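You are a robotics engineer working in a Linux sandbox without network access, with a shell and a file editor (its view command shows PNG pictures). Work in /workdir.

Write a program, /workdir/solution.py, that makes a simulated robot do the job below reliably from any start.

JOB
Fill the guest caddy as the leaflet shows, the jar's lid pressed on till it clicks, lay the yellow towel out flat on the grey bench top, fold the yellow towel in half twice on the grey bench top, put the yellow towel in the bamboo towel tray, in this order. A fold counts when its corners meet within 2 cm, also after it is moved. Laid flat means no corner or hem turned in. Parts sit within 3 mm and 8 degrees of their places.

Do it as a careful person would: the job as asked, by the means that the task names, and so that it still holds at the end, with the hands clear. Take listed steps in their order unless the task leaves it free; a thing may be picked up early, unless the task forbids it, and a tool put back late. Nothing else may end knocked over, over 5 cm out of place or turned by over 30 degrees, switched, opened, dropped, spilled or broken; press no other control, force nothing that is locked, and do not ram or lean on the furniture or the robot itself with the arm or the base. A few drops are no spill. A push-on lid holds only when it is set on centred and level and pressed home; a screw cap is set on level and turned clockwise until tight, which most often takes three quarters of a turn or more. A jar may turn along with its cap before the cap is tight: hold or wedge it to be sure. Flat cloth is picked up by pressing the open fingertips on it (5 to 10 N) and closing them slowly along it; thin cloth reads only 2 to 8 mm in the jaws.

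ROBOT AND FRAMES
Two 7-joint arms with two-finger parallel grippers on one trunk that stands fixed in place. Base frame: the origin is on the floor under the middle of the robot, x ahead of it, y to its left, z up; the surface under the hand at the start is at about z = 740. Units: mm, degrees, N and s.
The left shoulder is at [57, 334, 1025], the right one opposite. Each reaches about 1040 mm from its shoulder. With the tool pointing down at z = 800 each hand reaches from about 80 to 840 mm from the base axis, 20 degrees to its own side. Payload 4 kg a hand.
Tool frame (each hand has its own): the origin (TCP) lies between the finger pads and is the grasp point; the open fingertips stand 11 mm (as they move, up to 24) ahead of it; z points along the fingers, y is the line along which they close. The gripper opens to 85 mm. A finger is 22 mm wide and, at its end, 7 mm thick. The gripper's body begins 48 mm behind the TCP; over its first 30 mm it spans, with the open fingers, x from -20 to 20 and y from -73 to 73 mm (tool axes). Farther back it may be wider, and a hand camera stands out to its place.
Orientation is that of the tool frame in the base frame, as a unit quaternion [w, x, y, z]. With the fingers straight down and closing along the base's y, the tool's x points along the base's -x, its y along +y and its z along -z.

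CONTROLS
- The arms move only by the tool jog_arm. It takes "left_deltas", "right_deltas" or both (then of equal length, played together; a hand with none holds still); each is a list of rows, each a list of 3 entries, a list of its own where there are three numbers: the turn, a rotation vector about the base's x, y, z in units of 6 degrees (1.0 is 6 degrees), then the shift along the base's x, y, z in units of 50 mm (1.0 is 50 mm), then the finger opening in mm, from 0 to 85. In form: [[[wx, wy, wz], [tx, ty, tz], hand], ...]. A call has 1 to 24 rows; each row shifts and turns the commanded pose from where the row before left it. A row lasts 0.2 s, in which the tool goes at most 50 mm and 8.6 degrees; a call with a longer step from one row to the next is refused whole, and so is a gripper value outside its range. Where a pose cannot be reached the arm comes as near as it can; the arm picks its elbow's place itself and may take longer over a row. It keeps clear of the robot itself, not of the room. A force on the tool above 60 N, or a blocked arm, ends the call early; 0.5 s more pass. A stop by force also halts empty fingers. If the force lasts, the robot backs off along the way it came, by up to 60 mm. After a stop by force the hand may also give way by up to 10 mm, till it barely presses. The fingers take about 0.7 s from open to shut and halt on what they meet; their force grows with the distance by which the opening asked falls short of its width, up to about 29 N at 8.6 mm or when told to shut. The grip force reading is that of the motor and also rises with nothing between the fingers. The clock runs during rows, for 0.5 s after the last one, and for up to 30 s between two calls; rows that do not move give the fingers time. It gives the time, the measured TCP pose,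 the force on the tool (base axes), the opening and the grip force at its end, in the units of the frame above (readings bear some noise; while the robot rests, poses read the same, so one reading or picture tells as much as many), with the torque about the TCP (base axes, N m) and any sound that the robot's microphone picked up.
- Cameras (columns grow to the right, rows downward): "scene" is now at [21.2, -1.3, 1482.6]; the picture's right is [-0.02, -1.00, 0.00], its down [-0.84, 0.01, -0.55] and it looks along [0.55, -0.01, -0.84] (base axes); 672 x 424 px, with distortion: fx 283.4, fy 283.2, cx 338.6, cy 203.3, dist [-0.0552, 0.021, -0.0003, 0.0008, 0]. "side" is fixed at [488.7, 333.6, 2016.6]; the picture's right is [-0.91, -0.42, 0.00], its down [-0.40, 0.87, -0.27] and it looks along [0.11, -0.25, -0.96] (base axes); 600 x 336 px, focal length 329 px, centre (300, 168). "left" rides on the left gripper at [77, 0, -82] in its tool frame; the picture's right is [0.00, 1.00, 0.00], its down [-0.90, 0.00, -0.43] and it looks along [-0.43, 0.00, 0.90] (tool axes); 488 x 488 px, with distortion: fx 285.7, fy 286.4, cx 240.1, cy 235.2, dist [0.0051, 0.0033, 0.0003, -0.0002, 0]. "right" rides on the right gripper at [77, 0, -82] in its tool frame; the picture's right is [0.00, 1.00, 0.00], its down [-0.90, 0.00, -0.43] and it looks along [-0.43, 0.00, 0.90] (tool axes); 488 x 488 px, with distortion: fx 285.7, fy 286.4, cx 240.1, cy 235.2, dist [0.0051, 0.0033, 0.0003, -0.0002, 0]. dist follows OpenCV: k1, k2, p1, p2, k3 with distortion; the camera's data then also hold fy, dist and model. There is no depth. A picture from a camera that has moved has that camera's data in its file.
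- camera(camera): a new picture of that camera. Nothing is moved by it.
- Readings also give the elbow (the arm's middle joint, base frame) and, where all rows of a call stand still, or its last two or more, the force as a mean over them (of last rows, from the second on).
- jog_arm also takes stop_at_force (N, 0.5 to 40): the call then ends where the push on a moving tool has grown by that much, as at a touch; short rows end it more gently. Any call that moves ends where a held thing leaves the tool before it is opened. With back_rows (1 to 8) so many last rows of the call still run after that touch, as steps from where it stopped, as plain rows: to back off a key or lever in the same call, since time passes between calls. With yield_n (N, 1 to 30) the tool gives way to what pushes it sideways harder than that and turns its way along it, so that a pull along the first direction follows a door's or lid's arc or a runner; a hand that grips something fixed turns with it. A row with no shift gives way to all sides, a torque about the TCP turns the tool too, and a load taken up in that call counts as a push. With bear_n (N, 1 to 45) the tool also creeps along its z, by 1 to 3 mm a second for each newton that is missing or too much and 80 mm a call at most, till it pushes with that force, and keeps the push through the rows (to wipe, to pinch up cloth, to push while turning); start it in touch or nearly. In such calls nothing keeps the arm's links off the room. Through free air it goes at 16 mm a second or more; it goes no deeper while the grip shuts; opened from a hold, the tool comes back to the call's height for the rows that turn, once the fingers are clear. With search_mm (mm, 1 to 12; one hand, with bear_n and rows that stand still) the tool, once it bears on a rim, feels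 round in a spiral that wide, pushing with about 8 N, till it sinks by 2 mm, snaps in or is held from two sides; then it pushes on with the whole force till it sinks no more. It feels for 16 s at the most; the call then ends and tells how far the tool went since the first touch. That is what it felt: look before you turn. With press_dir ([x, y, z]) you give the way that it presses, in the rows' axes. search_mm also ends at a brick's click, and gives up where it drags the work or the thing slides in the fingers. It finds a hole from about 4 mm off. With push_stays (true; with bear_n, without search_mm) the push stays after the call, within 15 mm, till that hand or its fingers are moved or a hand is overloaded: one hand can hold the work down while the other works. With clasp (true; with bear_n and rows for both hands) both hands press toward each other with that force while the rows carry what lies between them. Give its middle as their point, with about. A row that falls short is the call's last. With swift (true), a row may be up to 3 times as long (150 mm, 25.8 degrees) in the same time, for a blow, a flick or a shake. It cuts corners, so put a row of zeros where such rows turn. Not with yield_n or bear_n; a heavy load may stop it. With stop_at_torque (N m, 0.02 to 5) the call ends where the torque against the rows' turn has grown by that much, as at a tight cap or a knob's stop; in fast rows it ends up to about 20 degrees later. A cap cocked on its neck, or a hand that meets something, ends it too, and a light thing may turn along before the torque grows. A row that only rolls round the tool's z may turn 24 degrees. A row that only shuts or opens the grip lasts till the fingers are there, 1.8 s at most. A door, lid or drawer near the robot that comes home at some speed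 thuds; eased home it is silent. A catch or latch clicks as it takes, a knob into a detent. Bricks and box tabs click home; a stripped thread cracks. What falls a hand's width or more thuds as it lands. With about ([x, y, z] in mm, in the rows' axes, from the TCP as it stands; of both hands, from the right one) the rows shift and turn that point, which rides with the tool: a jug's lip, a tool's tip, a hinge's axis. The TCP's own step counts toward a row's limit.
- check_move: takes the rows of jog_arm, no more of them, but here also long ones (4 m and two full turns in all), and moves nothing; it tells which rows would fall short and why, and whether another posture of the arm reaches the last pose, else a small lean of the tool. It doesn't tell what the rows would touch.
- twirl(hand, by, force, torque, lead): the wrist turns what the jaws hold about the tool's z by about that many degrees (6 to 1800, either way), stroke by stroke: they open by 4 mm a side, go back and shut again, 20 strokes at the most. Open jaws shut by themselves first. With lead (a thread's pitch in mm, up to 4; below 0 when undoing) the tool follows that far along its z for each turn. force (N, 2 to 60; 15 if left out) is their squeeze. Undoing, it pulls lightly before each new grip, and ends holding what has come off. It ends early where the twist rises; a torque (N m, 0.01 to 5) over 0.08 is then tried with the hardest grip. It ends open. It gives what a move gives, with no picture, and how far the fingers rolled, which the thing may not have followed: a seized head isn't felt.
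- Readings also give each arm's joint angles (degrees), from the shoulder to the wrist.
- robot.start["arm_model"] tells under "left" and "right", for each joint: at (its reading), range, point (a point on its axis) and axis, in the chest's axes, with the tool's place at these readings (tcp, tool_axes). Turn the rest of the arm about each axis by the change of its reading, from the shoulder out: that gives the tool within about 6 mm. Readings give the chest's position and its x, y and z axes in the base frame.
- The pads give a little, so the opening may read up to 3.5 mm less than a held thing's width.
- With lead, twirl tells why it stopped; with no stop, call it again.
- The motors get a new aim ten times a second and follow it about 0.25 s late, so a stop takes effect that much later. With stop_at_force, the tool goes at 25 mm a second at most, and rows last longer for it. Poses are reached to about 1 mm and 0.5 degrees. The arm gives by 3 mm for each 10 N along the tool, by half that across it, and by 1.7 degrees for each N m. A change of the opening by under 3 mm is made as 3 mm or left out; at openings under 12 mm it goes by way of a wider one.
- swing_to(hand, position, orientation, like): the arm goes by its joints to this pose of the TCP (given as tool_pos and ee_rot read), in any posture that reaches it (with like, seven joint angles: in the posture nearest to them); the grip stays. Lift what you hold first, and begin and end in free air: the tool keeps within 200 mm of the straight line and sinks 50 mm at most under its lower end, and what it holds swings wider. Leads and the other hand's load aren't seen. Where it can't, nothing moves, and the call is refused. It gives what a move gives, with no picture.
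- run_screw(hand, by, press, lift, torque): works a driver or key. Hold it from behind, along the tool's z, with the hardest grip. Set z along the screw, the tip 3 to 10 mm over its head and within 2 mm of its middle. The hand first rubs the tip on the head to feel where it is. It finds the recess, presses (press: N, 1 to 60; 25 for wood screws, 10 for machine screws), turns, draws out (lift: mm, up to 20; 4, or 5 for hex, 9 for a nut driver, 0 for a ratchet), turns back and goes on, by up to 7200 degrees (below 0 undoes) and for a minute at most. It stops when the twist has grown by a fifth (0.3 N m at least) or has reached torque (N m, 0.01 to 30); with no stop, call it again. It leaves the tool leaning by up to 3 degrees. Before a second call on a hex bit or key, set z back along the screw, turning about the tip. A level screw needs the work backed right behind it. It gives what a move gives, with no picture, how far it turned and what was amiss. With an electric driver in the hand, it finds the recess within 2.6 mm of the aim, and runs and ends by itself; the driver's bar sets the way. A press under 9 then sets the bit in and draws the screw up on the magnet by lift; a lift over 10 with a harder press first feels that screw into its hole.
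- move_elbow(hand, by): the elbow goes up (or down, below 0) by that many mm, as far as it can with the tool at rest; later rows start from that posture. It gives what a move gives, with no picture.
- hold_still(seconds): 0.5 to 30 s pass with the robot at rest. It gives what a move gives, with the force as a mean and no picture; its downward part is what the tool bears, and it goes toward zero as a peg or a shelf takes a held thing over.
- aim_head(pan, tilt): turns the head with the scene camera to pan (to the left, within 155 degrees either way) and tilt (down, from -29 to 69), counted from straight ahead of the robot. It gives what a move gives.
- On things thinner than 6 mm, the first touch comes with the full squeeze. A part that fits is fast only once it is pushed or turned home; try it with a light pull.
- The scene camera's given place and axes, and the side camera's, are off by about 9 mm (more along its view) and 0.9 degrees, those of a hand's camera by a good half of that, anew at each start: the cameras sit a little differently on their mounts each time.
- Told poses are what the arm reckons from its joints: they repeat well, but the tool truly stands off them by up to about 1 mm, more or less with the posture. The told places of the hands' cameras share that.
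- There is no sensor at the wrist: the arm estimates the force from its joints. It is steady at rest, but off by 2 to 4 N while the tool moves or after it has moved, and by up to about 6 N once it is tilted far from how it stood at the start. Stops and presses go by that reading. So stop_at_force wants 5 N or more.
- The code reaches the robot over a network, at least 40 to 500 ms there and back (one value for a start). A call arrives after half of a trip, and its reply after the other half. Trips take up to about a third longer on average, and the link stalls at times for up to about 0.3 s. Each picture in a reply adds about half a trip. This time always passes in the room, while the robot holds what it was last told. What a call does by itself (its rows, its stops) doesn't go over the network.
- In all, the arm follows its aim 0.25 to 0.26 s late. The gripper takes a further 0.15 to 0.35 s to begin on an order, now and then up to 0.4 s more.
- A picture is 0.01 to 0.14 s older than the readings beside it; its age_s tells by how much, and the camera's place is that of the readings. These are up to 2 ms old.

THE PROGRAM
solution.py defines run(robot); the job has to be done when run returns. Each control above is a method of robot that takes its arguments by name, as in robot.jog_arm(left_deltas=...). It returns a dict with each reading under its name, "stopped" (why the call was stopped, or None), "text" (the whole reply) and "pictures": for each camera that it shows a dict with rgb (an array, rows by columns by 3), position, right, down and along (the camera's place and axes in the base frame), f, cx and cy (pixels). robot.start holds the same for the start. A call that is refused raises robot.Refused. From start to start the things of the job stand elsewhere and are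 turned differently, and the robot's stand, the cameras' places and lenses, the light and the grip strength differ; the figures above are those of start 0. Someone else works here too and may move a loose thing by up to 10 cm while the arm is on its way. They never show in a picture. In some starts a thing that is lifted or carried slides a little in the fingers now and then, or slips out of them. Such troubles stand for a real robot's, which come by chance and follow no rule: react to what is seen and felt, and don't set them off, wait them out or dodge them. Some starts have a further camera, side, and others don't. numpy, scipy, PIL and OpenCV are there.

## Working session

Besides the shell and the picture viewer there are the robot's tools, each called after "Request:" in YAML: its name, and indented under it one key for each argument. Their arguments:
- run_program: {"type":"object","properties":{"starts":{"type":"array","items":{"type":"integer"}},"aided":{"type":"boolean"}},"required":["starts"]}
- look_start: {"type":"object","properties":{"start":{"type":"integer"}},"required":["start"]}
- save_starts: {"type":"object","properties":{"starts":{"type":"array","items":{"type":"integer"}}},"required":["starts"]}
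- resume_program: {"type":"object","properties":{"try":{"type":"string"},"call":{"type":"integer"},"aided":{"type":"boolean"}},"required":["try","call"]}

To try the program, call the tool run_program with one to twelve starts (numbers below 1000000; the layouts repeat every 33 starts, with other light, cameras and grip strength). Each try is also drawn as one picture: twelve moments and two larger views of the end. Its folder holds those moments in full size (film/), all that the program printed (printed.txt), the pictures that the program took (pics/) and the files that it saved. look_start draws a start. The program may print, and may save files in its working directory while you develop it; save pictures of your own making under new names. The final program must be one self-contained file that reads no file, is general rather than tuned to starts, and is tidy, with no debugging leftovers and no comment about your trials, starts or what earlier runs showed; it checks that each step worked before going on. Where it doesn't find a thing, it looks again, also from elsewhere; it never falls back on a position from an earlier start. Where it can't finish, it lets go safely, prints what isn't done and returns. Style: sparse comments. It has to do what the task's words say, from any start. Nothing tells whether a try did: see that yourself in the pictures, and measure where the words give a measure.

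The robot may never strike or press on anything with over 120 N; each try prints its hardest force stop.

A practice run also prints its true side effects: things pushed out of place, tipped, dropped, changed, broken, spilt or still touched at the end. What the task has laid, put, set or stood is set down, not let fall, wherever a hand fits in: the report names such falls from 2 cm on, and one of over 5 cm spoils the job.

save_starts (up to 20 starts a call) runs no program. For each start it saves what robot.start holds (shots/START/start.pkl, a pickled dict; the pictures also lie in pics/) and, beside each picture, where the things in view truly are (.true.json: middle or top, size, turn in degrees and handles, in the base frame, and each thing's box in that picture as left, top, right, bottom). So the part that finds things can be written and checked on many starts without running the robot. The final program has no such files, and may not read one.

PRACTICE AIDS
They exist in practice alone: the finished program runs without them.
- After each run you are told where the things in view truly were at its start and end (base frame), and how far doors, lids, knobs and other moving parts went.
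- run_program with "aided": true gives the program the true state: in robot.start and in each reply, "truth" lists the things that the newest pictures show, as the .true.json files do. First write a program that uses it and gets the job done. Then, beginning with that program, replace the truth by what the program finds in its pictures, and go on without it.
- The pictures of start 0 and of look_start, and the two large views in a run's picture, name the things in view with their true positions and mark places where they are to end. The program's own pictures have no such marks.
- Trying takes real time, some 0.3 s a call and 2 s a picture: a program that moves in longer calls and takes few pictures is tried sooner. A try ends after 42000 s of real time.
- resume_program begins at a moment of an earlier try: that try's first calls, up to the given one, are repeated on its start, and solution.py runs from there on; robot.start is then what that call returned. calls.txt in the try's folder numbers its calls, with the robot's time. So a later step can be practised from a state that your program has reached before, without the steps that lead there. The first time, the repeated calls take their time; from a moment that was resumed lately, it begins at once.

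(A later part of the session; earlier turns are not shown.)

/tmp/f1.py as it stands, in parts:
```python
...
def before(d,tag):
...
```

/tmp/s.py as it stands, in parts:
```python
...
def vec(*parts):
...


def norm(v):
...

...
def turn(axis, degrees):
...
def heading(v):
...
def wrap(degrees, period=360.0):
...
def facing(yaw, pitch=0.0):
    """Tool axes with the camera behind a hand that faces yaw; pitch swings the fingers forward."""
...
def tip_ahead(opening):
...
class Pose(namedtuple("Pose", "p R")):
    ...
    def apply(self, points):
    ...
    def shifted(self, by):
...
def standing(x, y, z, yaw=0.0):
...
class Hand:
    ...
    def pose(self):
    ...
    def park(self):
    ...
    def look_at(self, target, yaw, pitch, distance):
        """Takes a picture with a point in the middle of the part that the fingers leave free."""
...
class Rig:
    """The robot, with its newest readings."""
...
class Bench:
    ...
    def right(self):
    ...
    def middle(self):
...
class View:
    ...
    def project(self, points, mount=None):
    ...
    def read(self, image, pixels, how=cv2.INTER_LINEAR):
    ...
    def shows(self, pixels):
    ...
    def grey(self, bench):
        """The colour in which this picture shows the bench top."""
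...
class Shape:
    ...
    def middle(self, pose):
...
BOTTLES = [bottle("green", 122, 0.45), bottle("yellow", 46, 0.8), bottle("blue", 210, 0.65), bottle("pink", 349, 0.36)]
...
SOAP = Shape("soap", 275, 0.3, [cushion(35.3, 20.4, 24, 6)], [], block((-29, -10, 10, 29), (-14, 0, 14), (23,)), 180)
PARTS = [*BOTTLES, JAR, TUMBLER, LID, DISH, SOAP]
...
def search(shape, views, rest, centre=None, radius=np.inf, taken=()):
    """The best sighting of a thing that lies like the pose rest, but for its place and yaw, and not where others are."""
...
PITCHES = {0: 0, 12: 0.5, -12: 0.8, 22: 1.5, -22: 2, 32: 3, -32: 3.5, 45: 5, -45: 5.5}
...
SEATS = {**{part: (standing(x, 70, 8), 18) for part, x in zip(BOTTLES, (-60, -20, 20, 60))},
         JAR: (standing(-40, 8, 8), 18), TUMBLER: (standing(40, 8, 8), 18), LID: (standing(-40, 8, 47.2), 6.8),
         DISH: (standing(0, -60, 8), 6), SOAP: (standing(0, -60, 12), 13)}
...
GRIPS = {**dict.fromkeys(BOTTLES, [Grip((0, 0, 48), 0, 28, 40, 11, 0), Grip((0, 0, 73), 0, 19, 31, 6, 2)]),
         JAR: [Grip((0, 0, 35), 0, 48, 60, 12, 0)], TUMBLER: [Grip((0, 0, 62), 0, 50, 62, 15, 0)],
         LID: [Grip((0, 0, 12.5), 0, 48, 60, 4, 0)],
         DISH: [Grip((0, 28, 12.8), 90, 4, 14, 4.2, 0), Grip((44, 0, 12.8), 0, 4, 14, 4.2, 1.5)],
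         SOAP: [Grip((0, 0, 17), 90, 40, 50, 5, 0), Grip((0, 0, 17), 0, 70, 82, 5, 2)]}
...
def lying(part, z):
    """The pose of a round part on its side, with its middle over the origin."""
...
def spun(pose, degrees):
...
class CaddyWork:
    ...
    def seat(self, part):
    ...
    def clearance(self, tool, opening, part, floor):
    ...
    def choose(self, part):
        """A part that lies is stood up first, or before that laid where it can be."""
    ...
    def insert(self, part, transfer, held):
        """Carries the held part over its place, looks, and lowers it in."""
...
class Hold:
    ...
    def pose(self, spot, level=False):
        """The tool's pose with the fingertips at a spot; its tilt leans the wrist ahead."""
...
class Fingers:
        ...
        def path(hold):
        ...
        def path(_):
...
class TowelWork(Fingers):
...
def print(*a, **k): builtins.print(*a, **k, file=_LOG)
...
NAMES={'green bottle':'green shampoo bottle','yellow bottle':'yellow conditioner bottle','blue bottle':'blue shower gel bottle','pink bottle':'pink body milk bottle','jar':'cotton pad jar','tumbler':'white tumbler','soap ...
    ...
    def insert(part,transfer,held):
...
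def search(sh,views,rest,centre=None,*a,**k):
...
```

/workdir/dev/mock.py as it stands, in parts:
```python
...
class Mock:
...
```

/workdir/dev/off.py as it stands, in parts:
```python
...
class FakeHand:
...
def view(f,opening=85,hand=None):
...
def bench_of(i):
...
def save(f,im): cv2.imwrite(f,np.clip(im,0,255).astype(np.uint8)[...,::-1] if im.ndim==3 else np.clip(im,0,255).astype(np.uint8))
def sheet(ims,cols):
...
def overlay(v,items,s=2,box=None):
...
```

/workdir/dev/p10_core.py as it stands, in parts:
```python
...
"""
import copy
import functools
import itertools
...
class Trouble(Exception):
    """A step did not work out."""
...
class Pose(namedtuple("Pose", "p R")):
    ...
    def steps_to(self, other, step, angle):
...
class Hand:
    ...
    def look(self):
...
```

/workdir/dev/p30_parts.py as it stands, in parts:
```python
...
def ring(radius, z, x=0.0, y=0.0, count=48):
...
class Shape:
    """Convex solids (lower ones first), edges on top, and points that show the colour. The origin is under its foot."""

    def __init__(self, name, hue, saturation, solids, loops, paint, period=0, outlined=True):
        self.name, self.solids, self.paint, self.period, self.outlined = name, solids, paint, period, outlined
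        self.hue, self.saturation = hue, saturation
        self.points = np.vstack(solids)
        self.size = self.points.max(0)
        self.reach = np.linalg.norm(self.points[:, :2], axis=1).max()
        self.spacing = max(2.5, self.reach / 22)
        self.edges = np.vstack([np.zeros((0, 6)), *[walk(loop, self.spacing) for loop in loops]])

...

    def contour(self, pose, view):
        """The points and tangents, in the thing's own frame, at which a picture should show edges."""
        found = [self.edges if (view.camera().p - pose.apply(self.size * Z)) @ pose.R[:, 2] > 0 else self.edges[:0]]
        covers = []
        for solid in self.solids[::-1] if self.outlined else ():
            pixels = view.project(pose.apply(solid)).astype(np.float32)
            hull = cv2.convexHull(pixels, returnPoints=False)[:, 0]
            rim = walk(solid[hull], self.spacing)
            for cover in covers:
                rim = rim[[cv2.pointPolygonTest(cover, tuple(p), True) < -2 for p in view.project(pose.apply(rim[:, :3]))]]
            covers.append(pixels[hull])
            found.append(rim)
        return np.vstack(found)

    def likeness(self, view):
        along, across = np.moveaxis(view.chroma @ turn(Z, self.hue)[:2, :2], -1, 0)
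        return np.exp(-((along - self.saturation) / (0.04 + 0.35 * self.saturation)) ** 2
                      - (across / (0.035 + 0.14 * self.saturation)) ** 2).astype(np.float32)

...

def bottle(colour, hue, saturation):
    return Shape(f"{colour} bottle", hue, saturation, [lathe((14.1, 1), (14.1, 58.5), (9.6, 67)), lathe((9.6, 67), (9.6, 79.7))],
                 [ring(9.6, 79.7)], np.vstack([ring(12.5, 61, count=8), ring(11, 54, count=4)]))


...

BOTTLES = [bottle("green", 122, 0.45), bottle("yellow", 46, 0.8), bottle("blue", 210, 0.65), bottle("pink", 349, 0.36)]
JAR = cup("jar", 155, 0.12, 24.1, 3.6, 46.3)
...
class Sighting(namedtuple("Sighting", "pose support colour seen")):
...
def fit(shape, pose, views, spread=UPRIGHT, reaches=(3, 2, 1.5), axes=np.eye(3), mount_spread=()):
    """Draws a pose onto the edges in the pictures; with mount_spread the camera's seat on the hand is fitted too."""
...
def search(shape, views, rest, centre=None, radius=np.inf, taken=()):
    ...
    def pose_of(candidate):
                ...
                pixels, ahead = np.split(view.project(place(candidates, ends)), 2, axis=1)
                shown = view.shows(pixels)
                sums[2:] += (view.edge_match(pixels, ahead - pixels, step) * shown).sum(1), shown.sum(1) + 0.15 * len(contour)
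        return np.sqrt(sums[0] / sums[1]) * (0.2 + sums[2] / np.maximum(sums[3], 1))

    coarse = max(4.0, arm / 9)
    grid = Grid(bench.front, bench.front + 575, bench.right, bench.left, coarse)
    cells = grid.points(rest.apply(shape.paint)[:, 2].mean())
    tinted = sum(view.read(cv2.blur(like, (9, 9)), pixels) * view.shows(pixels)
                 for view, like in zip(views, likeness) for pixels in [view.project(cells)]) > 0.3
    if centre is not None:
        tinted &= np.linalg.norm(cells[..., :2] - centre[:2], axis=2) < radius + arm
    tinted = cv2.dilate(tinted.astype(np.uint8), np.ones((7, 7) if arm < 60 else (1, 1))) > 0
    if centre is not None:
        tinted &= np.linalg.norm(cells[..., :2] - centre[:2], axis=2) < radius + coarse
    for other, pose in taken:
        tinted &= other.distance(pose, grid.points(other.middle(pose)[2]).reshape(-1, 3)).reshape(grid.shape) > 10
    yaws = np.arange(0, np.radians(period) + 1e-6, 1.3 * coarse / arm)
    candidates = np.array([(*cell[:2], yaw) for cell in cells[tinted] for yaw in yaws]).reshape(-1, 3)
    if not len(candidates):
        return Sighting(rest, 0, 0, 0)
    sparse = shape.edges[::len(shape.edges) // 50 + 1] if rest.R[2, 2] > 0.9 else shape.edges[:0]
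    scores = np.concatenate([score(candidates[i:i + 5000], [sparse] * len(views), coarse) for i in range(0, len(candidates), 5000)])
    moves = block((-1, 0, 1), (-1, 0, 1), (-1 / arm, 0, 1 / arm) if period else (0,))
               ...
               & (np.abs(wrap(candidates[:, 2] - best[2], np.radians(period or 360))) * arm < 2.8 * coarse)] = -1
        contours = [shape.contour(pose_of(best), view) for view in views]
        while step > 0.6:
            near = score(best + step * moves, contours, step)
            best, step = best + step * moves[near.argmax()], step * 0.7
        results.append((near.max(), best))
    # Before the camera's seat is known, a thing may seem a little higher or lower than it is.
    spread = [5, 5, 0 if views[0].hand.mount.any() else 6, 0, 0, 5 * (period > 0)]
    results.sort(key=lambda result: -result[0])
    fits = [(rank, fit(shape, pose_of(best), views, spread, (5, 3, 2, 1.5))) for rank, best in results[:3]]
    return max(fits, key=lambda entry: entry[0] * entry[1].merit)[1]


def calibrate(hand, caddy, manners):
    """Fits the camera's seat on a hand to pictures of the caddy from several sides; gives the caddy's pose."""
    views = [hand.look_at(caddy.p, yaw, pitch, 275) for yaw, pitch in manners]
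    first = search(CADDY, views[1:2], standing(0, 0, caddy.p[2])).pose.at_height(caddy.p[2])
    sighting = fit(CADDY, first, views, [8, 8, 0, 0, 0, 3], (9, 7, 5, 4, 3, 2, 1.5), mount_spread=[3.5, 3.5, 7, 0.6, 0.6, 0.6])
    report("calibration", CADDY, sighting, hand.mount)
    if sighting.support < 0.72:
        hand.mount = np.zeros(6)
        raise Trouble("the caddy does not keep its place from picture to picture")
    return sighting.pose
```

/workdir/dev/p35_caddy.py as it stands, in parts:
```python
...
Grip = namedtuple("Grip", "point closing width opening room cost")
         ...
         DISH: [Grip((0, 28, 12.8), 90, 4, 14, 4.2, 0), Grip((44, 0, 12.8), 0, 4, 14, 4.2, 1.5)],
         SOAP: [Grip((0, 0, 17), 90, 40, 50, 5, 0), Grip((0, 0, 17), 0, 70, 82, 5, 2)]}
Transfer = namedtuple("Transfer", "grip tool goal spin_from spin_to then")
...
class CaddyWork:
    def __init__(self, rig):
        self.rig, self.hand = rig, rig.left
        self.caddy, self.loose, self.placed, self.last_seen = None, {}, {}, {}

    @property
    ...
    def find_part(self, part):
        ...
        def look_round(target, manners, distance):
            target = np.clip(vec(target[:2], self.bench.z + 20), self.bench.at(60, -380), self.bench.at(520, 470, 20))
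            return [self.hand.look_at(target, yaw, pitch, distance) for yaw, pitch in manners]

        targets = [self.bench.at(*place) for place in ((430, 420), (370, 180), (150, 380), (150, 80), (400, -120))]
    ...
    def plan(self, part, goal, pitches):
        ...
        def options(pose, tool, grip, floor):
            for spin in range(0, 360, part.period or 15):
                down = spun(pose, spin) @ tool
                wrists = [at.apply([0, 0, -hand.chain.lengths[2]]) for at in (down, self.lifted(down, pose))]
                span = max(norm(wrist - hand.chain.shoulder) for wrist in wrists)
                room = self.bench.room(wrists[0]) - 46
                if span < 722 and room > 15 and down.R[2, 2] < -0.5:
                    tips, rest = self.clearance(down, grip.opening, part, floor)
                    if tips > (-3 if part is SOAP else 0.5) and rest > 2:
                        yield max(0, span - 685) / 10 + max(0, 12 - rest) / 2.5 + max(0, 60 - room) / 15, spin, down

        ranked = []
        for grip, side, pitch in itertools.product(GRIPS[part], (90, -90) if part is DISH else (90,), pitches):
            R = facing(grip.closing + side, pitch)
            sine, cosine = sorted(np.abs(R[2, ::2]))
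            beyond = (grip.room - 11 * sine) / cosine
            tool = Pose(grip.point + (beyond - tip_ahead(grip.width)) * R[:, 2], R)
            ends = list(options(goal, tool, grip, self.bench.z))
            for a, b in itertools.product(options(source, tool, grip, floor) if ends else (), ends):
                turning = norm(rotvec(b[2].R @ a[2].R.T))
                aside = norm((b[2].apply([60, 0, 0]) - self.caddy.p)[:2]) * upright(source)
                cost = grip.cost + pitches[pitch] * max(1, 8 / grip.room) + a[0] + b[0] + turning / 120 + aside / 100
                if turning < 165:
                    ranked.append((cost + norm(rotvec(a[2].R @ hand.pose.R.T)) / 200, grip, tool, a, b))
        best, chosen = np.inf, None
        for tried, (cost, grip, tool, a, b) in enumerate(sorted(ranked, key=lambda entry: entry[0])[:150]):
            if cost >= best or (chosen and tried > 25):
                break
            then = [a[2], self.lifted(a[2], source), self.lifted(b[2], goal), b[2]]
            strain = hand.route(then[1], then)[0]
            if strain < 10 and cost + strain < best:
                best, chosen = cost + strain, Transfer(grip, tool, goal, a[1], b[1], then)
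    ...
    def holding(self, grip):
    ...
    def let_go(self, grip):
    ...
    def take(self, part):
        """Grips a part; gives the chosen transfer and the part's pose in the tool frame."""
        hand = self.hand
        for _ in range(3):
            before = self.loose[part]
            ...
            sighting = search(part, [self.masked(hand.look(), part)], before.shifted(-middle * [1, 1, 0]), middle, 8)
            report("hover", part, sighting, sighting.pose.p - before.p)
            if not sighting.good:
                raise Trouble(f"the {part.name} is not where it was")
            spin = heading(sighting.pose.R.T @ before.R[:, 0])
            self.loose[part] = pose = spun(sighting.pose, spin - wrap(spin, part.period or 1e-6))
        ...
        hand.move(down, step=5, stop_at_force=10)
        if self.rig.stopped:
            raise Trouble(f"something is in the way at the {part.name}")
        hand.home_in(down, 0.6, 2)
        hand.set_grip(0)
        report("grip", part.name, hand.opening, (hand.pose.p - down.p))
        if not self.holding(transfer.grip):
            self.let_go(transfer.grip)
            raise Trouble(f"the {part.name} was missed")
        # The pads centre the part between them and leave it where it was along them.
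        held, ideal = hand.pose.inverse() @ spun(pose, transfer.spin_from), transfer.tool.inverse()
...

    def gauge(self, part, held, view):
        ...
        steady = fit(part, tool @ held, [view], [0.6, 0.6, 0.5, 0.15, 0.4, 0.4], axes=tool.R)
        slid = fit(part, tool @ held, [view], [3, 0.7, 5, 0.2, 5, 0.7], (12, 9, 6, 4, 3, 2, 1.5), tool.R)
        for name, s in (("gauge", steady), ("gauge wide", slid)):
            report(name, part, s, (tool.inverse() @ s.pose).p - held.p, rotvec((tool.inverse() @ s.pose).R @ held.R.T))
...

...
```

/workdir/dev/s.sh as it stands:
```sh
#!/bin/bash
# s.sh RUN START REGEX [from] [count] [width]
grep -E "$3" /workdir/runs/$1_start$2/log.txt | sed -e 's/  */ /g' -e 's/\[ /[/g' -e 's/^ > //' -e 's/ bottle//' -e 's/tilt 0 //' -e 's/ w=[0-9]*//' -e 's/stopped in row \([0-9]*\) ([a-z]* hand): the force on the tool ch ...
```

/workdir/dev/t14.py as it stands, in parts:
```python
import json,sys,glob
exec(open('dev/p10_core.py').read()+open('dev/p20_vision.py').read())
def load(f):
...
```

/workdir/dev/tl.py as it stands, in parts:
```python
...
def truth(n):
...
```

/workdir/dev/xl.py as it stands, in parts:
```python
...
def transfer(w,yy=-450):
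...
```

```bash
cd /workdir; cat > /tmp/ly.py <<'E'
exec(open('/workdir/dev/off.py').read())
sys.path.insert(0,'/workdir/dev'); from pick import pic
def mount_of(d,k=0):
    ls=[l for l in open(d+'/log.txt') if '> calibration' in l and float(l.split(' q ')[1].split()[0])>=.72]
    return np.array(ls[k].split('|')[1].strip(' []\n').split(),float)
def views_of(run,start,ns,opening=85):
    d=f'/workdir/runs/{run}_start{start}'; h=FakeHand(opening,mount_of(d),bench_of(start))
    h.grey=view(pic(d,re.search(r'#(\d+) camera left',open(d+'/log.txt').read())[1])[0],hand=h).grey(h.bench)
    return [view(pic(d,n)[0],opening,hand=h) for n in ns]
E
cat > /tmp/t.py <<'E'
exec(open('/tmp/ly.py').read())
vs=views_of('048',129,[121,123,125,127]); part=BOTTLES[2]; ims=[]
for v in vs:
    s=search(part,[v],lying(part,740),vec(344,420,754),25); print(part.middle(s.pose),s.pose.R[:,2],s[1:])
    ims.append(overlay(v,[(part,s.pose)],3,420))
save('/workdir/v/a.png',sheet(ims,4))
E
python3 /tmp/t.py
```

```text
[342.25 413.13 754.07] [-0.35 -0.94  0.  ] (np.float64(0.7572815533980582), np.float32(0.7561822), np.float64(1.0))
[342.37 412.06 754.07] [-0.33 -0.94  0.  ] (np.float64(0.8252427184466019), np.float32(0.80398965), np.float64(1.0))
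[343.57 416.59 754.07] [-0.33 -0.94  0.  ] (np.float64(0.7829457364341085), np.float32(0.7622923), np.float64(1.0))
[341.65 411.48 754.07] [-0.33 -0.95  0.  ] (np.float64(0.7441860465116279), np.float32(0.81645995), np.float64(1.0))
```

View /workdir/v/a.png

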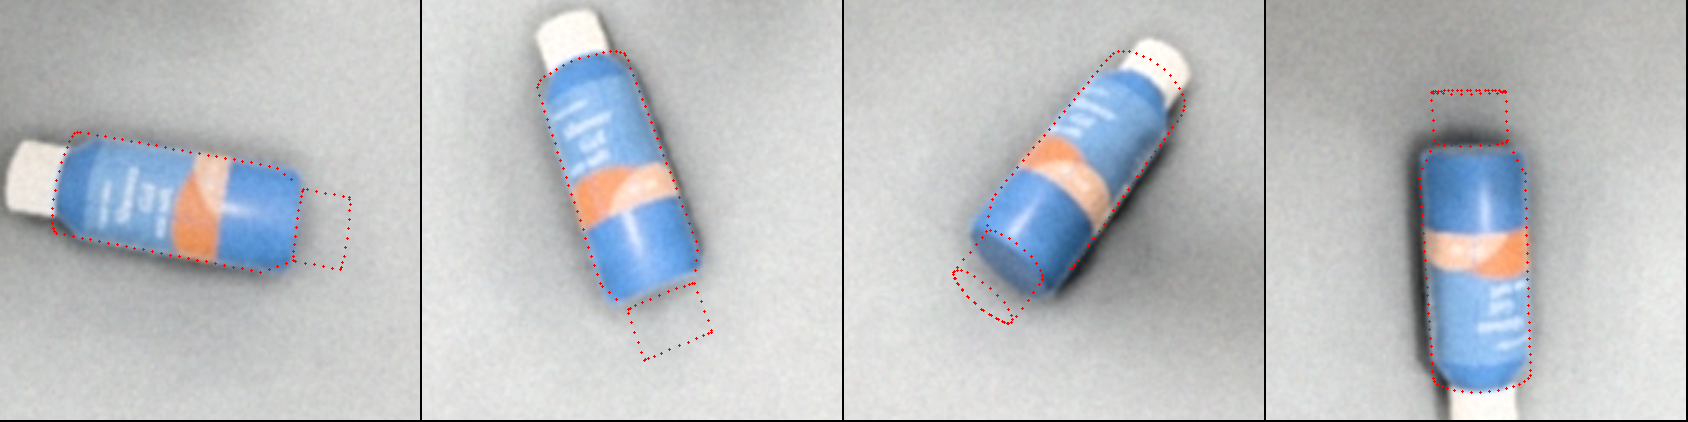

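```bash
cd /workdir; cat > /tmp/t.py <<'E'
exec(open('/tmp/ly.py').read())
for st in (99,102,106,111,115,116,118,120,123,127,129,131):
    d=f'/workdir/runs/048_start{st}'; log=open(d+'/log.txt').read()
    pre=log[:log.index('> survey')]; ns=re.findall(r'#(\d+) camera left',pre)[-2:]
    vs=views_of('048',st,ns); T=truth(st); out=[]
    for part in PARTS:
        t=T[NAMES[part.name]]; p=standing(*t['centre'][:2],746,t['yaw']); cs=[]
        for v in vs:
            q=v.project(p.apply(part.paint))[None]; cs.append(v.read(v.chroma,q)[v.shows(q)])
        c=np.vstack(cs); al=c@turn(Z,part.hue)[:2,0]; c=c[al>=np.percentile(al,50 if part in BOTTLES else 0)]; m=np.median(c,0)
        out.append('%4.0f %.2f'%(heading(m)%360,norm(m)))
    print(st,*out,sep=' |')
E
python3 /tmp/t.py; dev/s.sh 048 106 "plan|Trouble|GAVE|survey|placed" 0 60 170 | tail -22
```

```text
99 | 126 0.38 |  49 0.76 | 211 0.60 | 348 0.36 | 141 0.08 |  27 0.08 |  31 0.37 | 157 0.11 | 274 0.30
102 | 119 0.37 |  48 0.80 | 212 0.60 | 349 0.35 | 131 0.06 |  27 0.06 |  32 0.37 | 159 0.11 | 274 0.29
106 | 119 0.38 |  48 0.77 | 212 0.62 | 348 0.36 | 138 0.07 |  30 0.08 |  32 0.38 | 152 0.10 | 276 0.29
111 | 124 0.41 |  48 0.81 | 211 0.68 | 346 0.36 | 153 0.08 |  22 0.06 |  32 0.38 | 165 0.12 | 272 0.31
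115 | 116 0.41 |  48 0.77 | 212 0.63 | 348 0.37 | 137 0.08 |  27 0.05 |  33 0.38 | 160 0.11 | 272 0.31
116 | 120 0.38 |  47 0.72 | 211 0.61 | 351 0.36 | 133 0.07 |  28 0.08 |  32 0.38 | 157 0.11 | 276 0.30
118 | 121 0.38 |  46 0.74 | 211 0.62 | 348 0.35 | 140 0.08 |  27 0.08 |  31 0.38 | 157 0.11 | 274 0.30
120 | 118 0.38 |  49 0.79 | 212 0.62 | 348 0.35 | 144 0.09 |  37 0.06 |  33 0.37 | 159 0.12 | 272 0.29
123 | 117 0.39 |  48 0.75 | 212 0.53 | 350 0.35 | 122 0.08 |  45 0.05 |  33 0.37 | 154 0.12 | 276 0.29
127 | 116 0.35 |  48 0.78 | 212 0.59 | 350 0.36 | 136 0.07 |  26 0.07 |  32 0.37 | 154 0.10 | 275 0.29
129 | 119 0.29 |  46 0.68 | 214 0.49 | 349 0.33 | 144 0.07 |  27 0.05 |  32 0.31 | 156 0.10 | 275 0.28
131 | 121 0.40 |  48 0.81 | 211 0.65 | 348 0.38 | 137 0.07 |  32 0.08 |  32 0.38 | 154 0.11 | 277 0.29
plan jar (1.6, 0.0, (0, 0, 35), 'pitch', 12, 'yaw', 60, 84, 0)
Trouble dropped
plan jar (0.8, 0.0, (0, 0, 35), 'pitch', 0, 'yaw', 75, 69, 0)
placed jar [647.8 108.7 771.1] q 0.94 0.63 1.00 err [-1.2 -0.3 0.1] | [0.4 0.4 0. ]
plan tumbler (0.9, 0.0, (0, 0, 62), 'pitch', 0, 'yaw', 120, 129, 0)
placed tumbler [569.6 95.4 787.2] q 0.90 0.20 1.00 err [-0.4 -0.6 0.2] | [-0.4 0.4 0. ]
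plan lid (0.9, 0.0, (0, 0, 12.5), 'pitch', 0, 'yaw', 75, 69, 0)
placed lid [648.5 108.2 795.7] q 0.87 0.99 1.00 err [-0.5 0.2 -1.3] | [-0.3 0.8 0. ]
placed lid [649.3 108.1 795.7] q 0.93 0.99 1.00 err [-0.7 -0.9 -0.3] | [-0.8 0.7 0. ]
plan soap dish (2.8, 0.0, (0, 28, 12.8), 'pitch', 12, 'yaw', 89, 9, 0)
placed soap dish [597.6 168.7 756.3] yaw -170.6 q 0.91 0.92 1.00 err [-0.4 -0.3 0.3] | [0.4 0.5 0. ]
plan soap None
Trouble there is no way to take the soap
plan soap None
Trouble there is no way to take the soap
plan soap None
Trouble there is no way to take the soap
plan soap None
Trouble there is no way to take the soap
plan soap None
Trouble there is no way to take the soap
GAVE UP there is no way to take the soap
```

```bash
cd /workdir; dev/s.sh 048 106 "survey|level|free|bench" 0 30 150 | grep -v jar | cut -c1-130; cat > /tmp/t.py <<'E'
import os; os.environ['N']='7'
exec(open('/workdir/dev/off.py').read()); sys.path.insert(0,'/workdir/dev'); from mock import Mock
def report(*a): print(*a)
m=Mock(7,globals()); rig=Rig(m); rig.bench=bench_of(7); w=CaddyWork(rig); T=truth(7)
c=T[NAMES['caddy']]; w.caddy=standing(*c['centre'][:2],740,c['yaw']); print(w.caddy.p,w.caddy.yaw,vars(rig.bench))
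for p in PARTS[:-1]: w.placed[p]=SEATS[p][0]
t=T[NAMES['soap']]; w.loose[SOAP]=standing(*t['centre'][:2],746,t['yaw']); print(t['centre'],t['yaw'])
rig.right.park(); w.hand.look_at(w.caddy.p+25*Z,30,8,250)
for grip in GRIPS[SOAP]:
  for pitch in PITCHES:
    R=facing(grip.closing+90,pitch); sine,cosine=sorted(np.abs(R[2,::2])); beyond=(grip.room-11*sine)/cosine
    tool=Pose(grip.point+(beyond-tip_ahead(grip.width))*R[:,2],R); o=[]
    for pose,fl in ((w.loose[SOAP],747),(w.seat(SOAP),740)):
        for spin in (0,180):
            d=spun(pose,spin)@tool; o.append('yaw %4.0f %s'%(wrap(d.yaw+180),np.round(w.clearance(d,grip.opening,SOAP,fl),1)))
    print(grip.closing,pitch,*o,sep=' | ')
w.choose(SOAP)
E
python3 /tmp/t.py
```

```text
true bench 210.0 560.0 {'front': 218.0, 'left': 560.0, 'z': 740.0}
bench {'front': 218.0, 'left': 560.0, 'z': 740.0}
survey soap dish [538.2 484.3 754.3] yaw 89.5 q 0.89 0.91 1.00 err [-0.8 0.3 0.3] |
survey soap [604.3 490.8 758. ] yaw 89.3 q 0.88 0.99 1.00 err [-0.7 0.8 0. ] |
survey tumbler [670.7 399.6 785.2] q 0.97 0.81 1.00 err [-0.3 -0.4 0.2] |
survey lid [600.5 400. 754.5] q 0.80 0.98 1.00 err [-0.5 -0. 0.5] |
survey green [740.8 423.7 785.9] q 0.91 0.39 1.00 err [-1.2 -0.3 -0.1] |
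survey yellow [741.8 513.8 785.9] q 0.88 0.52 1.00 err [-0.2 -0.2 -0.1] |
survey blue [740.2 378.8 785.9] q 0.89 0.44 1.00 err [-0.8 -0.2 -0.1] |
survey pink [741.3 468.7 785.9] q 0.96 0.61 1.00 err [-0.7 -0.3 -0.1] |
level soap [604.7 490. 758. ] yaw 89.6 q 0.89 1.00 1.00 err [-0.3 -0. 0. ] | [0. 0. 1.]
free soap [604.5 489.7 759.6] yaw 89.5 q 0.93 0.99 1.00 err [-0.5 -0.3 1.6] | [0.1 -0. 1. ]
level soap [604.3 490.6 758. ] yaw 88.9 q 0.85 0.97 1.00 err [-0.7 0.6 0. ] | [0. 0. 1.]
free soap [604.3 490.7 757.8] yaw 88.9 q 0.89 0.97 1.00 err [-0.7 0.7 -0.2] | [-0.1 -0. 1. ]
level soap [604.7 490.5 758. ] yaw 89.7 q 0.88 0.99 1.00 err [-0.3 0.5 0. ] | [0. 0. 1.]
free soap [604.2 489.6 760.5] yaw 89.9 q 0.94 0.99 1.00 err [-0.8 -0.4 2.5] | [0.1 -0. 1. ]
level soap [604.3 490.3 758. ] yaw 89.2 q 0.83 0.97 1.00 err [-0.7 0.3 0. ] | [0. 0. 1.]
free soap [604.3 490.2 758.1] yaw 89.3 q 0.88 0.97 1.00 err [-0.7 0.2 0.1] | [-0. -0. 1.]
level soap [604.6 489.8 758. ] yaw 89.6 q 0.89 0.99 1.00 err [-0.4 -0.2 -0. ] | [0. 0. 1.]
free soap [604.1 491. 764. ] yaw 88.5 q 0.85 0.97 1.00 err [-0.9 1. 6. ] | [0. 0.3 1. ]
level soap [604.3 490.4 758. ] yaw 88.8 q 0.77 0.97 1.00 err [-0.7 0.4 -0. ] | [0. 0. 1.]
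free soap [604.3 490.8 757.4] yaw 88.9 q 0.85 0.97 1.00 err [-0.7 0.8 -0.6] | [-0.1 -0. 1. ]
level soap [604.4 489.9 758. ] yaw 89.5 q 0.88 0.99 1.00 err [-0.6 -0.1 -0. ] | [0. 0. 1.]
free soap [604.4 489.4 759.4] yaw 89.9 q 0.96 0.99 1.00 err [-0.6 -0.6 1.4] | [0.1 -0. 1. ]
level soap [604.3 490.7 758. ] yaw 88.9 q 0.85 0.97 1.00 err [-0.7 0.7 0. ] | [0. 0. 1.]
[608. 111. 740.] -171.0 {'front': 210.0, 'left': 560.0, 'z': 740.0}
[605.0, 490.0, 758.0] -90.0
90 | 0 | yaw   90 [12.7 17. ] | yaw  -90 [-49. -49.] | yaw    9 [-0.3  2.3] | yaw -171 [-0.3  2.3]
90 | 12 | yaw   90 [12.7 27. ] | yaw  -90 [-70.6 -70.6] | yaw    9 [-6.9 -6.9] | yaw -171 [-0.3  0.4]
90 | -12 | yaw   90 [-41.2 -41.2] | yaw  -90 [-23.8 -23.8] | yaw    9 [-0.3  0.4] | yaw -171 [-6.9 -6.9]
90 | 22 | yaw   90 [12.6 28. ] | yaw  -90 [-88.5 -88.5] | yaw    9 [-11.4 -11.4] | yaw -171 [-2.7 -2.7]
90 | -22 | yaw   90 [-88.5 -88.5] | yaw  -90 [-0.1 -0.1] | yaw    9 [-2.7 -2.7] | yaw -171 [-11.4 -11.4]
90 | 32 | yaw   90 [12.4 29.4] | yaw  -90 [-133.2 -133.2] | yaw    9 [-12.4 -12.4] | yaw -171 [-3.9 -3.9]
90 | -32 | yaw   90 [-133.2 -133.2] | yaw  -90 [12.4 25.2] | yaw    9 [-3.9 -3.9] | yaw -171 [-12.4 -12.4]
90 | 45 | yaw   90 [10.5 10.5] | yaw  -90 [-185.5 -185.5] | yaw    9 [-11.2 -11.2] | yaw -171 [-4.4 -4.4]
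90 | -45 | yaw   90 [-185.5 -185.5] | yaw  -90 [12.2 26.3] | yaw    9 [-4.4 -4.4] | yaw -171 [-11.2 -11.2]
0 | 0 | yaw    0 [-7.2 -7.2] | yaw -180 [-7.2 -7.2] | yaw  -81 [ 3.2 22.3] | yaw   99 [ 3.2 17.5]
0 | 12 | yaw    0 [-7.2 -7.2] | yaw -180 [-7.2 -7.2] | yaw  -81 [ 3.1 17.5] | yaw   99 [3.1 5.3]
0 | -12 | yaw    0 [-7.2 -7.2] | yaw -180 [-7.2 -7.2] | yaw  -81 [3.1 9.8] | yaw   99 [ 3.1 17.5]
0 | 22 | yaw    0 [-7.2 -7.2] | yaw -180 [-7.2 -7.2] | yaw  -81 [ 2.9 18.4] | yaw   99 [-14. -14.]
0 | -22 | yaw    0 [-7.2 -7.2] | yaw -180 [-7.2 -7.2] | yaw  -81 [-1.1 -1.1] | yaw   99 [ 2.9 18.4]
0 | 32 | yaw    0 [-7.2 -7.2] | yaw -180 [-7.2 -7.2] | yaw  -81 [ 2.6 19.6] | yaw   99 [-24.9 -24.9]
0 | -32 | yaw    0 [-7.2 -7.2] | yaw -180 [-7.2 -7.2] | yaw  -81 [-8.2 -8.2] | yaw   99 [ 2.6 19.6]
0 | 45 | yaw    0 [-7.2 -7.2] | yaw -180 [-7.2 -7.2] | yaw  -81 [ 2.1 16.2] | yaw   99 [-24.6 -24.6]
0 | -45 | yaw    0 [-7.2 -7.2] | yaw -180 [-7.2 -7.2] | yaw  -81 [-19.9 -19.9] | yaw   99 [ 2.1 16.2]
plan soap (np.float64(8.1), np.float64(3.7), (0, 0, 17), 'pitch', 0, 'yaw', 90, 9, 0)
```

```bash
cd /workdir; python3 - <<'E'
import re
p='dev/p30_parts.py'; s=open(p).read()
old=s[s.index("    tinted = sum(view.read"):s.index("    for other, pose in taken:")]
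new='''    tint = sum(view.read(cv2.blur(like, (9, 9)), pixels) * view.shows(pixels)
               for view, like in zip(views, likeness) for pixels in [view.project(cells)])
    tinted = cv2.dilate(np.uint8((tint > 0.3) | (radius < 30)), np.ones((7, 7) if arm < 60 else (1, 1))) > 0
    if centre is not None:
        tinted &= np.linalg.norm(cells[..., :2] - centre[:2], axis=2) < radius + coarse
'''
s=s.replace(old,new)
old=s[s.index("    results.sort(key=lambda result: -result[0])"):s.index("    return max(fits, key=")]
new='''    starts = [(rank, pose_of(best)) for rank, best in sorted(results, key=lambda result: -result[0])[:3]]
    if abs(rest.R[2, 2]) < 0.9:
        starts += [(rank, shape.end_for_end(pose)) for rank, pose in starts]
    fits = [(rank, fit(shape, pose, views, spread, (5, 3, 2, 1.5))) for rank, pose in starts]
'''
s=s.replace(old,new)
s=s.replace('''    def contour(self, pose, view):''','''    def end_for_end(self, pose):
        pivot = pose.apply(Z * self.solids[0][:, 2].max() / 2)
        return standing(*pivot, 180) @ pose.shifted(-pivot)

    def contour(self, pose, view):''')
s=s.replace('bottle("green", 122, 0.45), bottle("yellow", 46, 0.8), bottle("blue", 210, 0.65)','bottle("green", 120, 0.4), bottle("yellow", 48, 0.77), bottle("blue", 212, 0.62)')
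s=s.replace("(9, 7, 5, 4, 3, 2, 1.5), mount_spread","(12, 9, 9, 7, 5, 4, 3, 2, 1.5), mount_spread")
open(p,'w').write(s)
E
cat > /tmp/t.py <<'E'
exec(open('/tmp/ly.py').read())
vs=views_of('048',129,[121,123,125,127]); part=BOTTLES[2]
for v in vs:
    s=search(part,[v],lying(part,740),vec(344,420,754),25); print(part.middle(s.pose),s.pose.R[:,2],np.array(s[1:]))
log=open('/workdir/runs/048_start115/log.txt').read()
for n in re.findall(r'#(\d+) camera left \n  > hover',log)[:2]:
    v,=views_of('048',115,[n]); t=truth(115)[NAMES['green bottle']]; s=search(BOTTLES[0],[v],standing(0,0,746),vec(t['centre']),8); print(BOTTLES[0].middle(s.pose)-t['centre'],np.array(s[1:]))
E
python3 /tmp/t.py; for s in 118 120 131 102; do grep -E "> gauge" runs/048_start$s/log.txt | sed -e 's/ bottle//' -e 's/  */ /g' | awk '{printf "%s ", ($3=="wide")?"/":"\n"$3; for(i=1;i<=NF;i++) if($i=="q") printf "%s %s %s", $(i+1),$(i+2),$(i+3)}' | head -12; done
```

```text
[346.79 425.7  754.07] [0.34 0.94 0.  ] [0.83 0.63 1.  ]
[347.45 426.42 754.07] [0.33 0.94 0.  ] [0.89 0.55 1.  ]
[346.92 425.78 754.07] [0.33 0.94 0.  ] [0.93 0.45 1.  ]
[346.25 424.91 754.07] [0.33 0.94 0.  ] [0.86 0.51 1.  ]
[-0.98  0.38 -0.15] [0.88 0.06 1.  ]
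[-0.94  0.31 -0.15] [0.88 0.08 1.  ]

green 0.75 0.40 0.68/ 0.85 0.34 0.65
yellow 0.80 0.61 0.69/ 0.90 0.61 0.68
blue 0.64 0.61 0.69/ 0.63 0.50 0.64
pink 0.72 0.46 0.68/ 0.87 0.39 0.64
jar 0.92 0.42 0.60/ 0.91 0.42 0.60
tumbler 0.94 0.88 0.60/ 0.94 0.88 0.59
lid 1.00 0.78 0.63/ 0.98 0.78 0.63
soap 0.75 0.92 0.52/ 0.77 0.93 0.52
soap 0.88 0.94 0.68/ 0.88 0.93 0.67
green 0.82 0.02 0.69/ 0.83 0.02 0.67
yellow 0.85 0.54 0.66/ 0.89 0.48 0.65
blue 0.82 0.58 0.69/ 0.73 0.60 0.63
pink 0.74 0.53 0.69/ 0.92 0.47 0.64
jar 0.91 0.38 0.59/ 0.79 0.21 0.63
tumbler 0.99 0.79 0.62/ 0.99 0.79 0.62
lid 0.98 0.82 0.62/ 1.00 0.82 0.60
soap 0.54 0.70 0.50/ 0.75 0.72 0.48
soap 0.90 0.93 0.68/ 0.91 0.93 0.66
green 0.87 0.07 0.66/ 0.92 0.07 0.65
yellow 0.83 0.54 0.67/ 0.84 0.61 0.64
blue 0.81 0.51 0.66/ 0.82 0.51 0.66
pink 0.87 0.37 0.69/ 0.95 0.36 0.66
jar 0.92 0.34 0.63/ 0.82 0.21 0.66
tumbler 1.00 0.89 0.60/ 1.00 0.89 0.60
lid 0.98 0.78 0.63/ 1.00 0.80 0.62
soap 0.93 0.73 0.52/ 0.78 0.73 0.52
soap 0.70 0.76 0.62/ 0.92 0.75 0.61
green 0.64 0.01 0.56/ 0.75 0.14 0.62
green 0.62 0.05 0.57/ 0.45 0.12 0.60
green 0.57 0.03 0.55/ 0.66 0.09 0.61
green 0.63 0.00 0.55/ 0.66 0.05 0.62
green 0.92 0.31 0.65/ 0.90 0.32 0.62
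yellow 0.87 0.63 0.64/ 0.95 0.55 0.64
blue 0.76 0.49 0.52/ 0.98 0.42 0.52
```

```bash
cd /workdir; cat > /tmp/t.py <<'E'
exec(open('/tmp/ly.py').read())
ims=[]
for st,tag,k in ((115,'hover',0),(120,'gauge',0),(131,'gauge',0),(118,'gauge',0),(102,'gauge',0)):
    log=open(f'/workdir/runs/048_start{st}/log.txt').read()
    m=list(re.finditer(r'#(\d+) camera left \n  > '+tag+r' green bottle \[([^\]]*)\]',log))[k]; c=np.array(m[2].split(),float)
    if tag=='hover': c=vec(truth(st)[NAMES['green bottle']]['centre'])
    v,=views_of('048',st,[m[1]],85 if tag=='hover' else 28); p=standing(*c[:2],c[2]-40); q=v.project(p.apply(BOTTLES[0].paint))[None]
    ch=v.read(v.chroma,q)[0]; print(st,v.hand.grey,[(round(heading(a)),round(norm(a),2)) for a in ch[::2]])
    ims.append(overlay(v,[(BOTTLES[0],p)],2,300))
save('/workdir/v/a.png',sheet(ims,5))
E
python3 /tmp/t.py
```

```text
115 [131.04 130.82 120.47] [(95, 0.56), (46, 0.11), (-20, 0.02), (103, 0.3), (93, 0.61), (31, 0.01)]
120 [182.26 177.2  162.13] [(82, 0.92), (35, 0.14), (157, 0.05), (107, 0.51), (112, 0.92), (105, 0.93)]
131 [148.48 138.5  131.2 ] [(121, 0.91), (29, 0.17), (113, 0.6), (112, 0.52), (115, 1.0), (116, 0.96)]
118 [153.11 161.78 156.55] [(31, 0.09), (44, 0.17), (123, 0.44), (121, 0.94), (35, 0.06), (120, 0.36)]
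102 [181.93 176.81 166.24] [(29, 0.06), (32, 0.29), (105, 0.81), (98, 0.81), (20, 0.04), (125, 0.38)]
```

View /workdir/v/a.png

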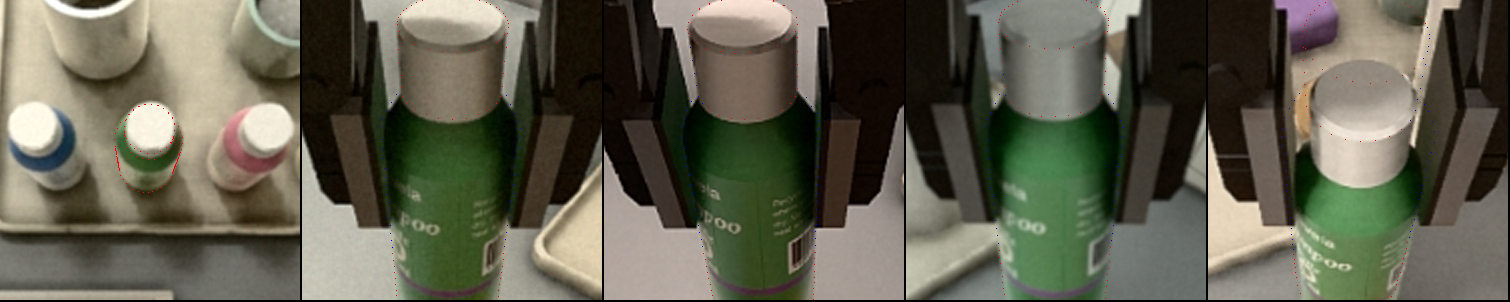

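```bash
cd /workdir; python3 - <<'E'
p='dev/p30_parts.py'; s=open(p).read()
s=s.replace('''def __init__(self, name, hue, saturation, solids, loops, paint, period=0, outlined=True):''','''def __init__(self, name, hue, saturation, solids, loops, paint, period=0, outlined=True, deepens=False):''')
s=s.replace('''        self.hue, self.saturation = hue, saturation
''','''        self.hue, self.saturation, self.deepens = hue, saturation, deepens
''')
s=s.replace('''        return np.exp(-((along - self.saturation)''','''        if self.deepens:
            along, across = np.minimum(along, self.saturation), across * 0.6 / np.maximum(along / self.saturation, 1)
        return np.exp(-((along - self.saturation)''')
s=s.replace('''def bottle(colour, hue, saturation):''','''def bottle(colour, hue, saturation, deepens=False):''')
s=s.replace('''ring(11, 54, count=4)]))''','''ring(11, 54, count=4)]), deepens=deepens)''')
s=s.replace('bottle("green", 120, 0.4), bottle("yellow", 48, 0.77), bottle("blue", 212, 0.62)','bottle("green", 113, 0.4, True), bottle("yellow", 48, 0.77), bottle("blue", 212, 0.55, True)')
s=s.replace('''    """Convex solids (lower ones first), edges on top, and points that show the colour. The origin is under its foot."""''','''    """Convex solids (lower ones first), edges on top, and points that show the colour, which may deepen in shade.

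    The origin is under its foot."""''')
open(p,'w').write(s)

p='dev/p35_caddy.py'; s=open(p).read()
s=s.replace("SOAP: [Grip((0, 0, 17), 90, 40, 50, 5, 0)","SOAP: [Grip((0, 0, 17), 90, 40, 48, 5, 0)")
s=s.replace('''                    if tips > (-3 if part is SOAP else 0.5) and rest > 2:
                        yield max(0, span - 685) / 10 + max(0, 12 - rest) / 2.5 + max(0, 60 - room) / 15, spin, down
''','''                    tight = tips < (-3 if part is SOAP else 0.5) or rest < 2
                    if min(tips, rest) > -4:
                        yield max(0, span - 685) / 10 + max(0, 12 - rest) / 2.5 + max(0, 60 - room) / 15 + 6 * tight, spin, down
''')
s=s.replace('''        ranked = []
        for grip, side''','''        ranked, spoilt = [], self.spoilt[part]
        for grip, side''')
s=s.replace('''                if turning < 165:
''','''                cost += 3 * sum(a[2].steps_to(failed, 12, 25) < 1 for failed in spoilt)
                if turning < 165:
''')
s=s.replace("self.caddy, self.loose, self.placed, self.last_seen = None, {}, {}, {}","self.caddy, self.loose, self.placed, self.last_seen = None, {}, {}, {}\n        self.spoilt = {part: [] for part in PARTS}")
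s=s.replace('''            report("hover", part, sighting, sighting.pose.p - before.p)
            if not sighting.good:
''','''            report("hover", part, sighting, sighting.pose.p - before.p)
            if not sighting.good:
                self.spoilt[part].append(transfer.then[0])
''')
s=s.replace('''        if self.rig.stopped:
            raise Trouble(f"something is in the way at the {part.name}")
''','''        if self.rig.stopped:
            self.spoilt[part].append(down)
            raise Trouble(f"something is in the way at the {part.name}")
''')
s=s.replace('''        if not self.holding(transfer.grip):
            self.let_go(transfer.grip)
''','''        if not self.holding(transfer.grip):
            self.spoilt[part].append(down)
            self.let_go(transfer.grip)
''')
s=s.replace('''        slid = fit(part, tool @ held, [view], [3, 0.7, 5, 0.2, 5, 0.7], (12, 9, 6, 4, 3, 2, 1.5), tool.R)
''','''        slid = max((fit(part, (tool @ held).shifted(-sunk * Z), [view], [3, 0.7, 5, 0.2, 5, 0.7], (10, 7, 5, 3, 2, 1.5), tool.R)
                    for sunk in (0, 7, 14, 21) if sunk < part.size[2] / 2), key=lambda sighting: sighting.support)
''')
s=s.replace('''            return [self.hand.look_at(target, yaw, pitch, distance) for yaw, pitch in manners]
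''','''            views = []
            for yaw, pitch in manners:
                with contextlib.suppress(Trouble):
                    views.append(self.hand.look_at(target, yaw, pitch, distance))
            return views or [self.hand.look()]
''')
open(p,'w').write(s)
p='dev/p10_core.py'; s=open(p).read()
s=s.replace("import copy\n","import contextlib\nimport copy\n"); open(p,'w').write(s)
E
cat > /tmp/t.py <<'E'
exec(open('/tmp/ly.py').read())
log=open('/workdir/runs/048_start115/log.txt').read()
for n in re.findall(r'#(\d+) camera left \n  > hover',log)[:1]:
    v,=views_of('048',115,[n]); t=truth(115)[NAMES['green bottle']]; s=search(BOTTLES[0],[v],standing(0,0,746),vec(t['centre']),8); print(BOTTLES[0].middle(s.pose)-t['centre'],np.array(s[1:]))
for st in (102,118,120,127):
    log=open(f'/workdir/runs/048_start{st}/log.txt').read()
    for m in list(re.finditer(r'#(\d+) camera left \n  > gauge (\w+) bottle \[([^\]]*)\]',log))[:3]:
        part=next(b for b in BOTTLES if b.name.startswith(m[2])); c=np.array(m[3].split(),float); v,=views_of('048',st,[m[1]],28); p=standing(*c[:2],c[2]-40); o=[]
        for sunk in (0,7,14,21):
            s=fit(part,p.shifted(-sunk*Z),[v],[3,.7,5,.2,5,.7],(10,7,5,3,2,1.5),v.tool.R); o.append('%s %.2f %.2f'%((s.pose.p-p.p).round(1),s.support,s.colour))
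        print(st,m[2],*o,sep=' | ')
E
python3 /tmp/t.py
```

```text
[-0.98  0.38 -0.15] [0.88 0.29 1.  ]
102 | green | [-0.4 -3.1 -4.8] 0.69 0.11 | [-0.7 -4.5  1.3] 0.62 0.43 | [  1.3   0.1 -14.3] 0.98 0.42 | [  2.3   2.5 -20.9] 0.71 0.37
102 | green | [-0.7 -2.6 -4.1] 0.71 0.16 | [-0.6 -3.6  0.8] 0.57 0.41 | [  1.4   1.1 -15. ] 0.96 0.41 | [  2.5   3.7 -22.9] 0.67 0.35
102 | green | [-0.9 -2.3 -6.2] 0.64 0.05 | [-0.4 -0.8 -9.6] 0.64 0.29 | [  1.    1.8 -17.7] 0.98 0.52 | [  1.    1.8 -17.8] 0.98 0.52
118 | green | [0.5 0.6 0.7] 0.75 0.42 | [ 3.5  4.9 -6.6] 0.64 0.53 | [  1.5   2.1 -14.7] 0.58 0.82 | [  0.7   0.4 -30.7] 0.57 0.67
118 | yellow | [0.2 0.2 0.6] 0.86 0.58 | [ 0.5  5.3 -6.2] 0.67 0.57 | [  0.3   2.6 -13.3] 0.54 0.78 | [ -0.2   0.4 -28.3] 0.62 0.53
118 | blue | [-0.4  0.4  1.9] 0.73 0.65 | [-3.1 -4.6 -5.3] 0.63 0.84 | [-3.1 -4.4 -8.3] 0.69 0.91 | [ -2.5   0.4 -17.8] 0.66 0.74
120 | green | [-0.1  0.4  0.2] 0.78 0.36 | [-2.1  3.4 -4.8] 0.62 0.50 | [-3.9  6.3 -9.4] 0.66 0.52 | [ -0.1   0.6 -23.4] 0.55 0.52
120 | yellow | [0.8 0.3 0.1] 0.90 0.41 | [ 3.8  1.4 -4.3] 0.76 0.62 | [  1.1   0.4 -12. ] 0.77 0.75 | [  3.4   1.3 -16.8] 0.73 0.67
120 | blue | [0.3 0.  0.2] 0.93 0.42 | [-0.2 -0.2 -8.7] 0.68 0.81 | [ 1.   0.3 -9.9] 0.72 0.84 | [  6.9   3.1 -21.4] 0.66 0.88
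127 | green | [ 0.5 -0.1  0.2] 0.95 0.34 | [ 5.2 -0.5 -9.6] 0.63 0.61 | [  1.7  -0.1 -16. ] 0.62 0.56 | [  2.7  -0.4 -17.5] 0.60 0.50
127 | yellow | [ 1.  0. -2.] 0.91 0.67 | [ 2.6  0.1 -4.2] 0.69 0.57 | [ 5.4  0.2 -8.6] 0.64 0.47 | [ -1.8  -0.3 -20.2] 0.52 0.61
127 | blue | [ 1.  -0.3  1. ] 0.82 0.70 | [ 1.1 -0.3 -3.7] 0.64 0.68 | [-8.6  0.2 -6.1] 0.56 0.79 | [ -4.1   0.7 -15.2] 0.66 0.63
```

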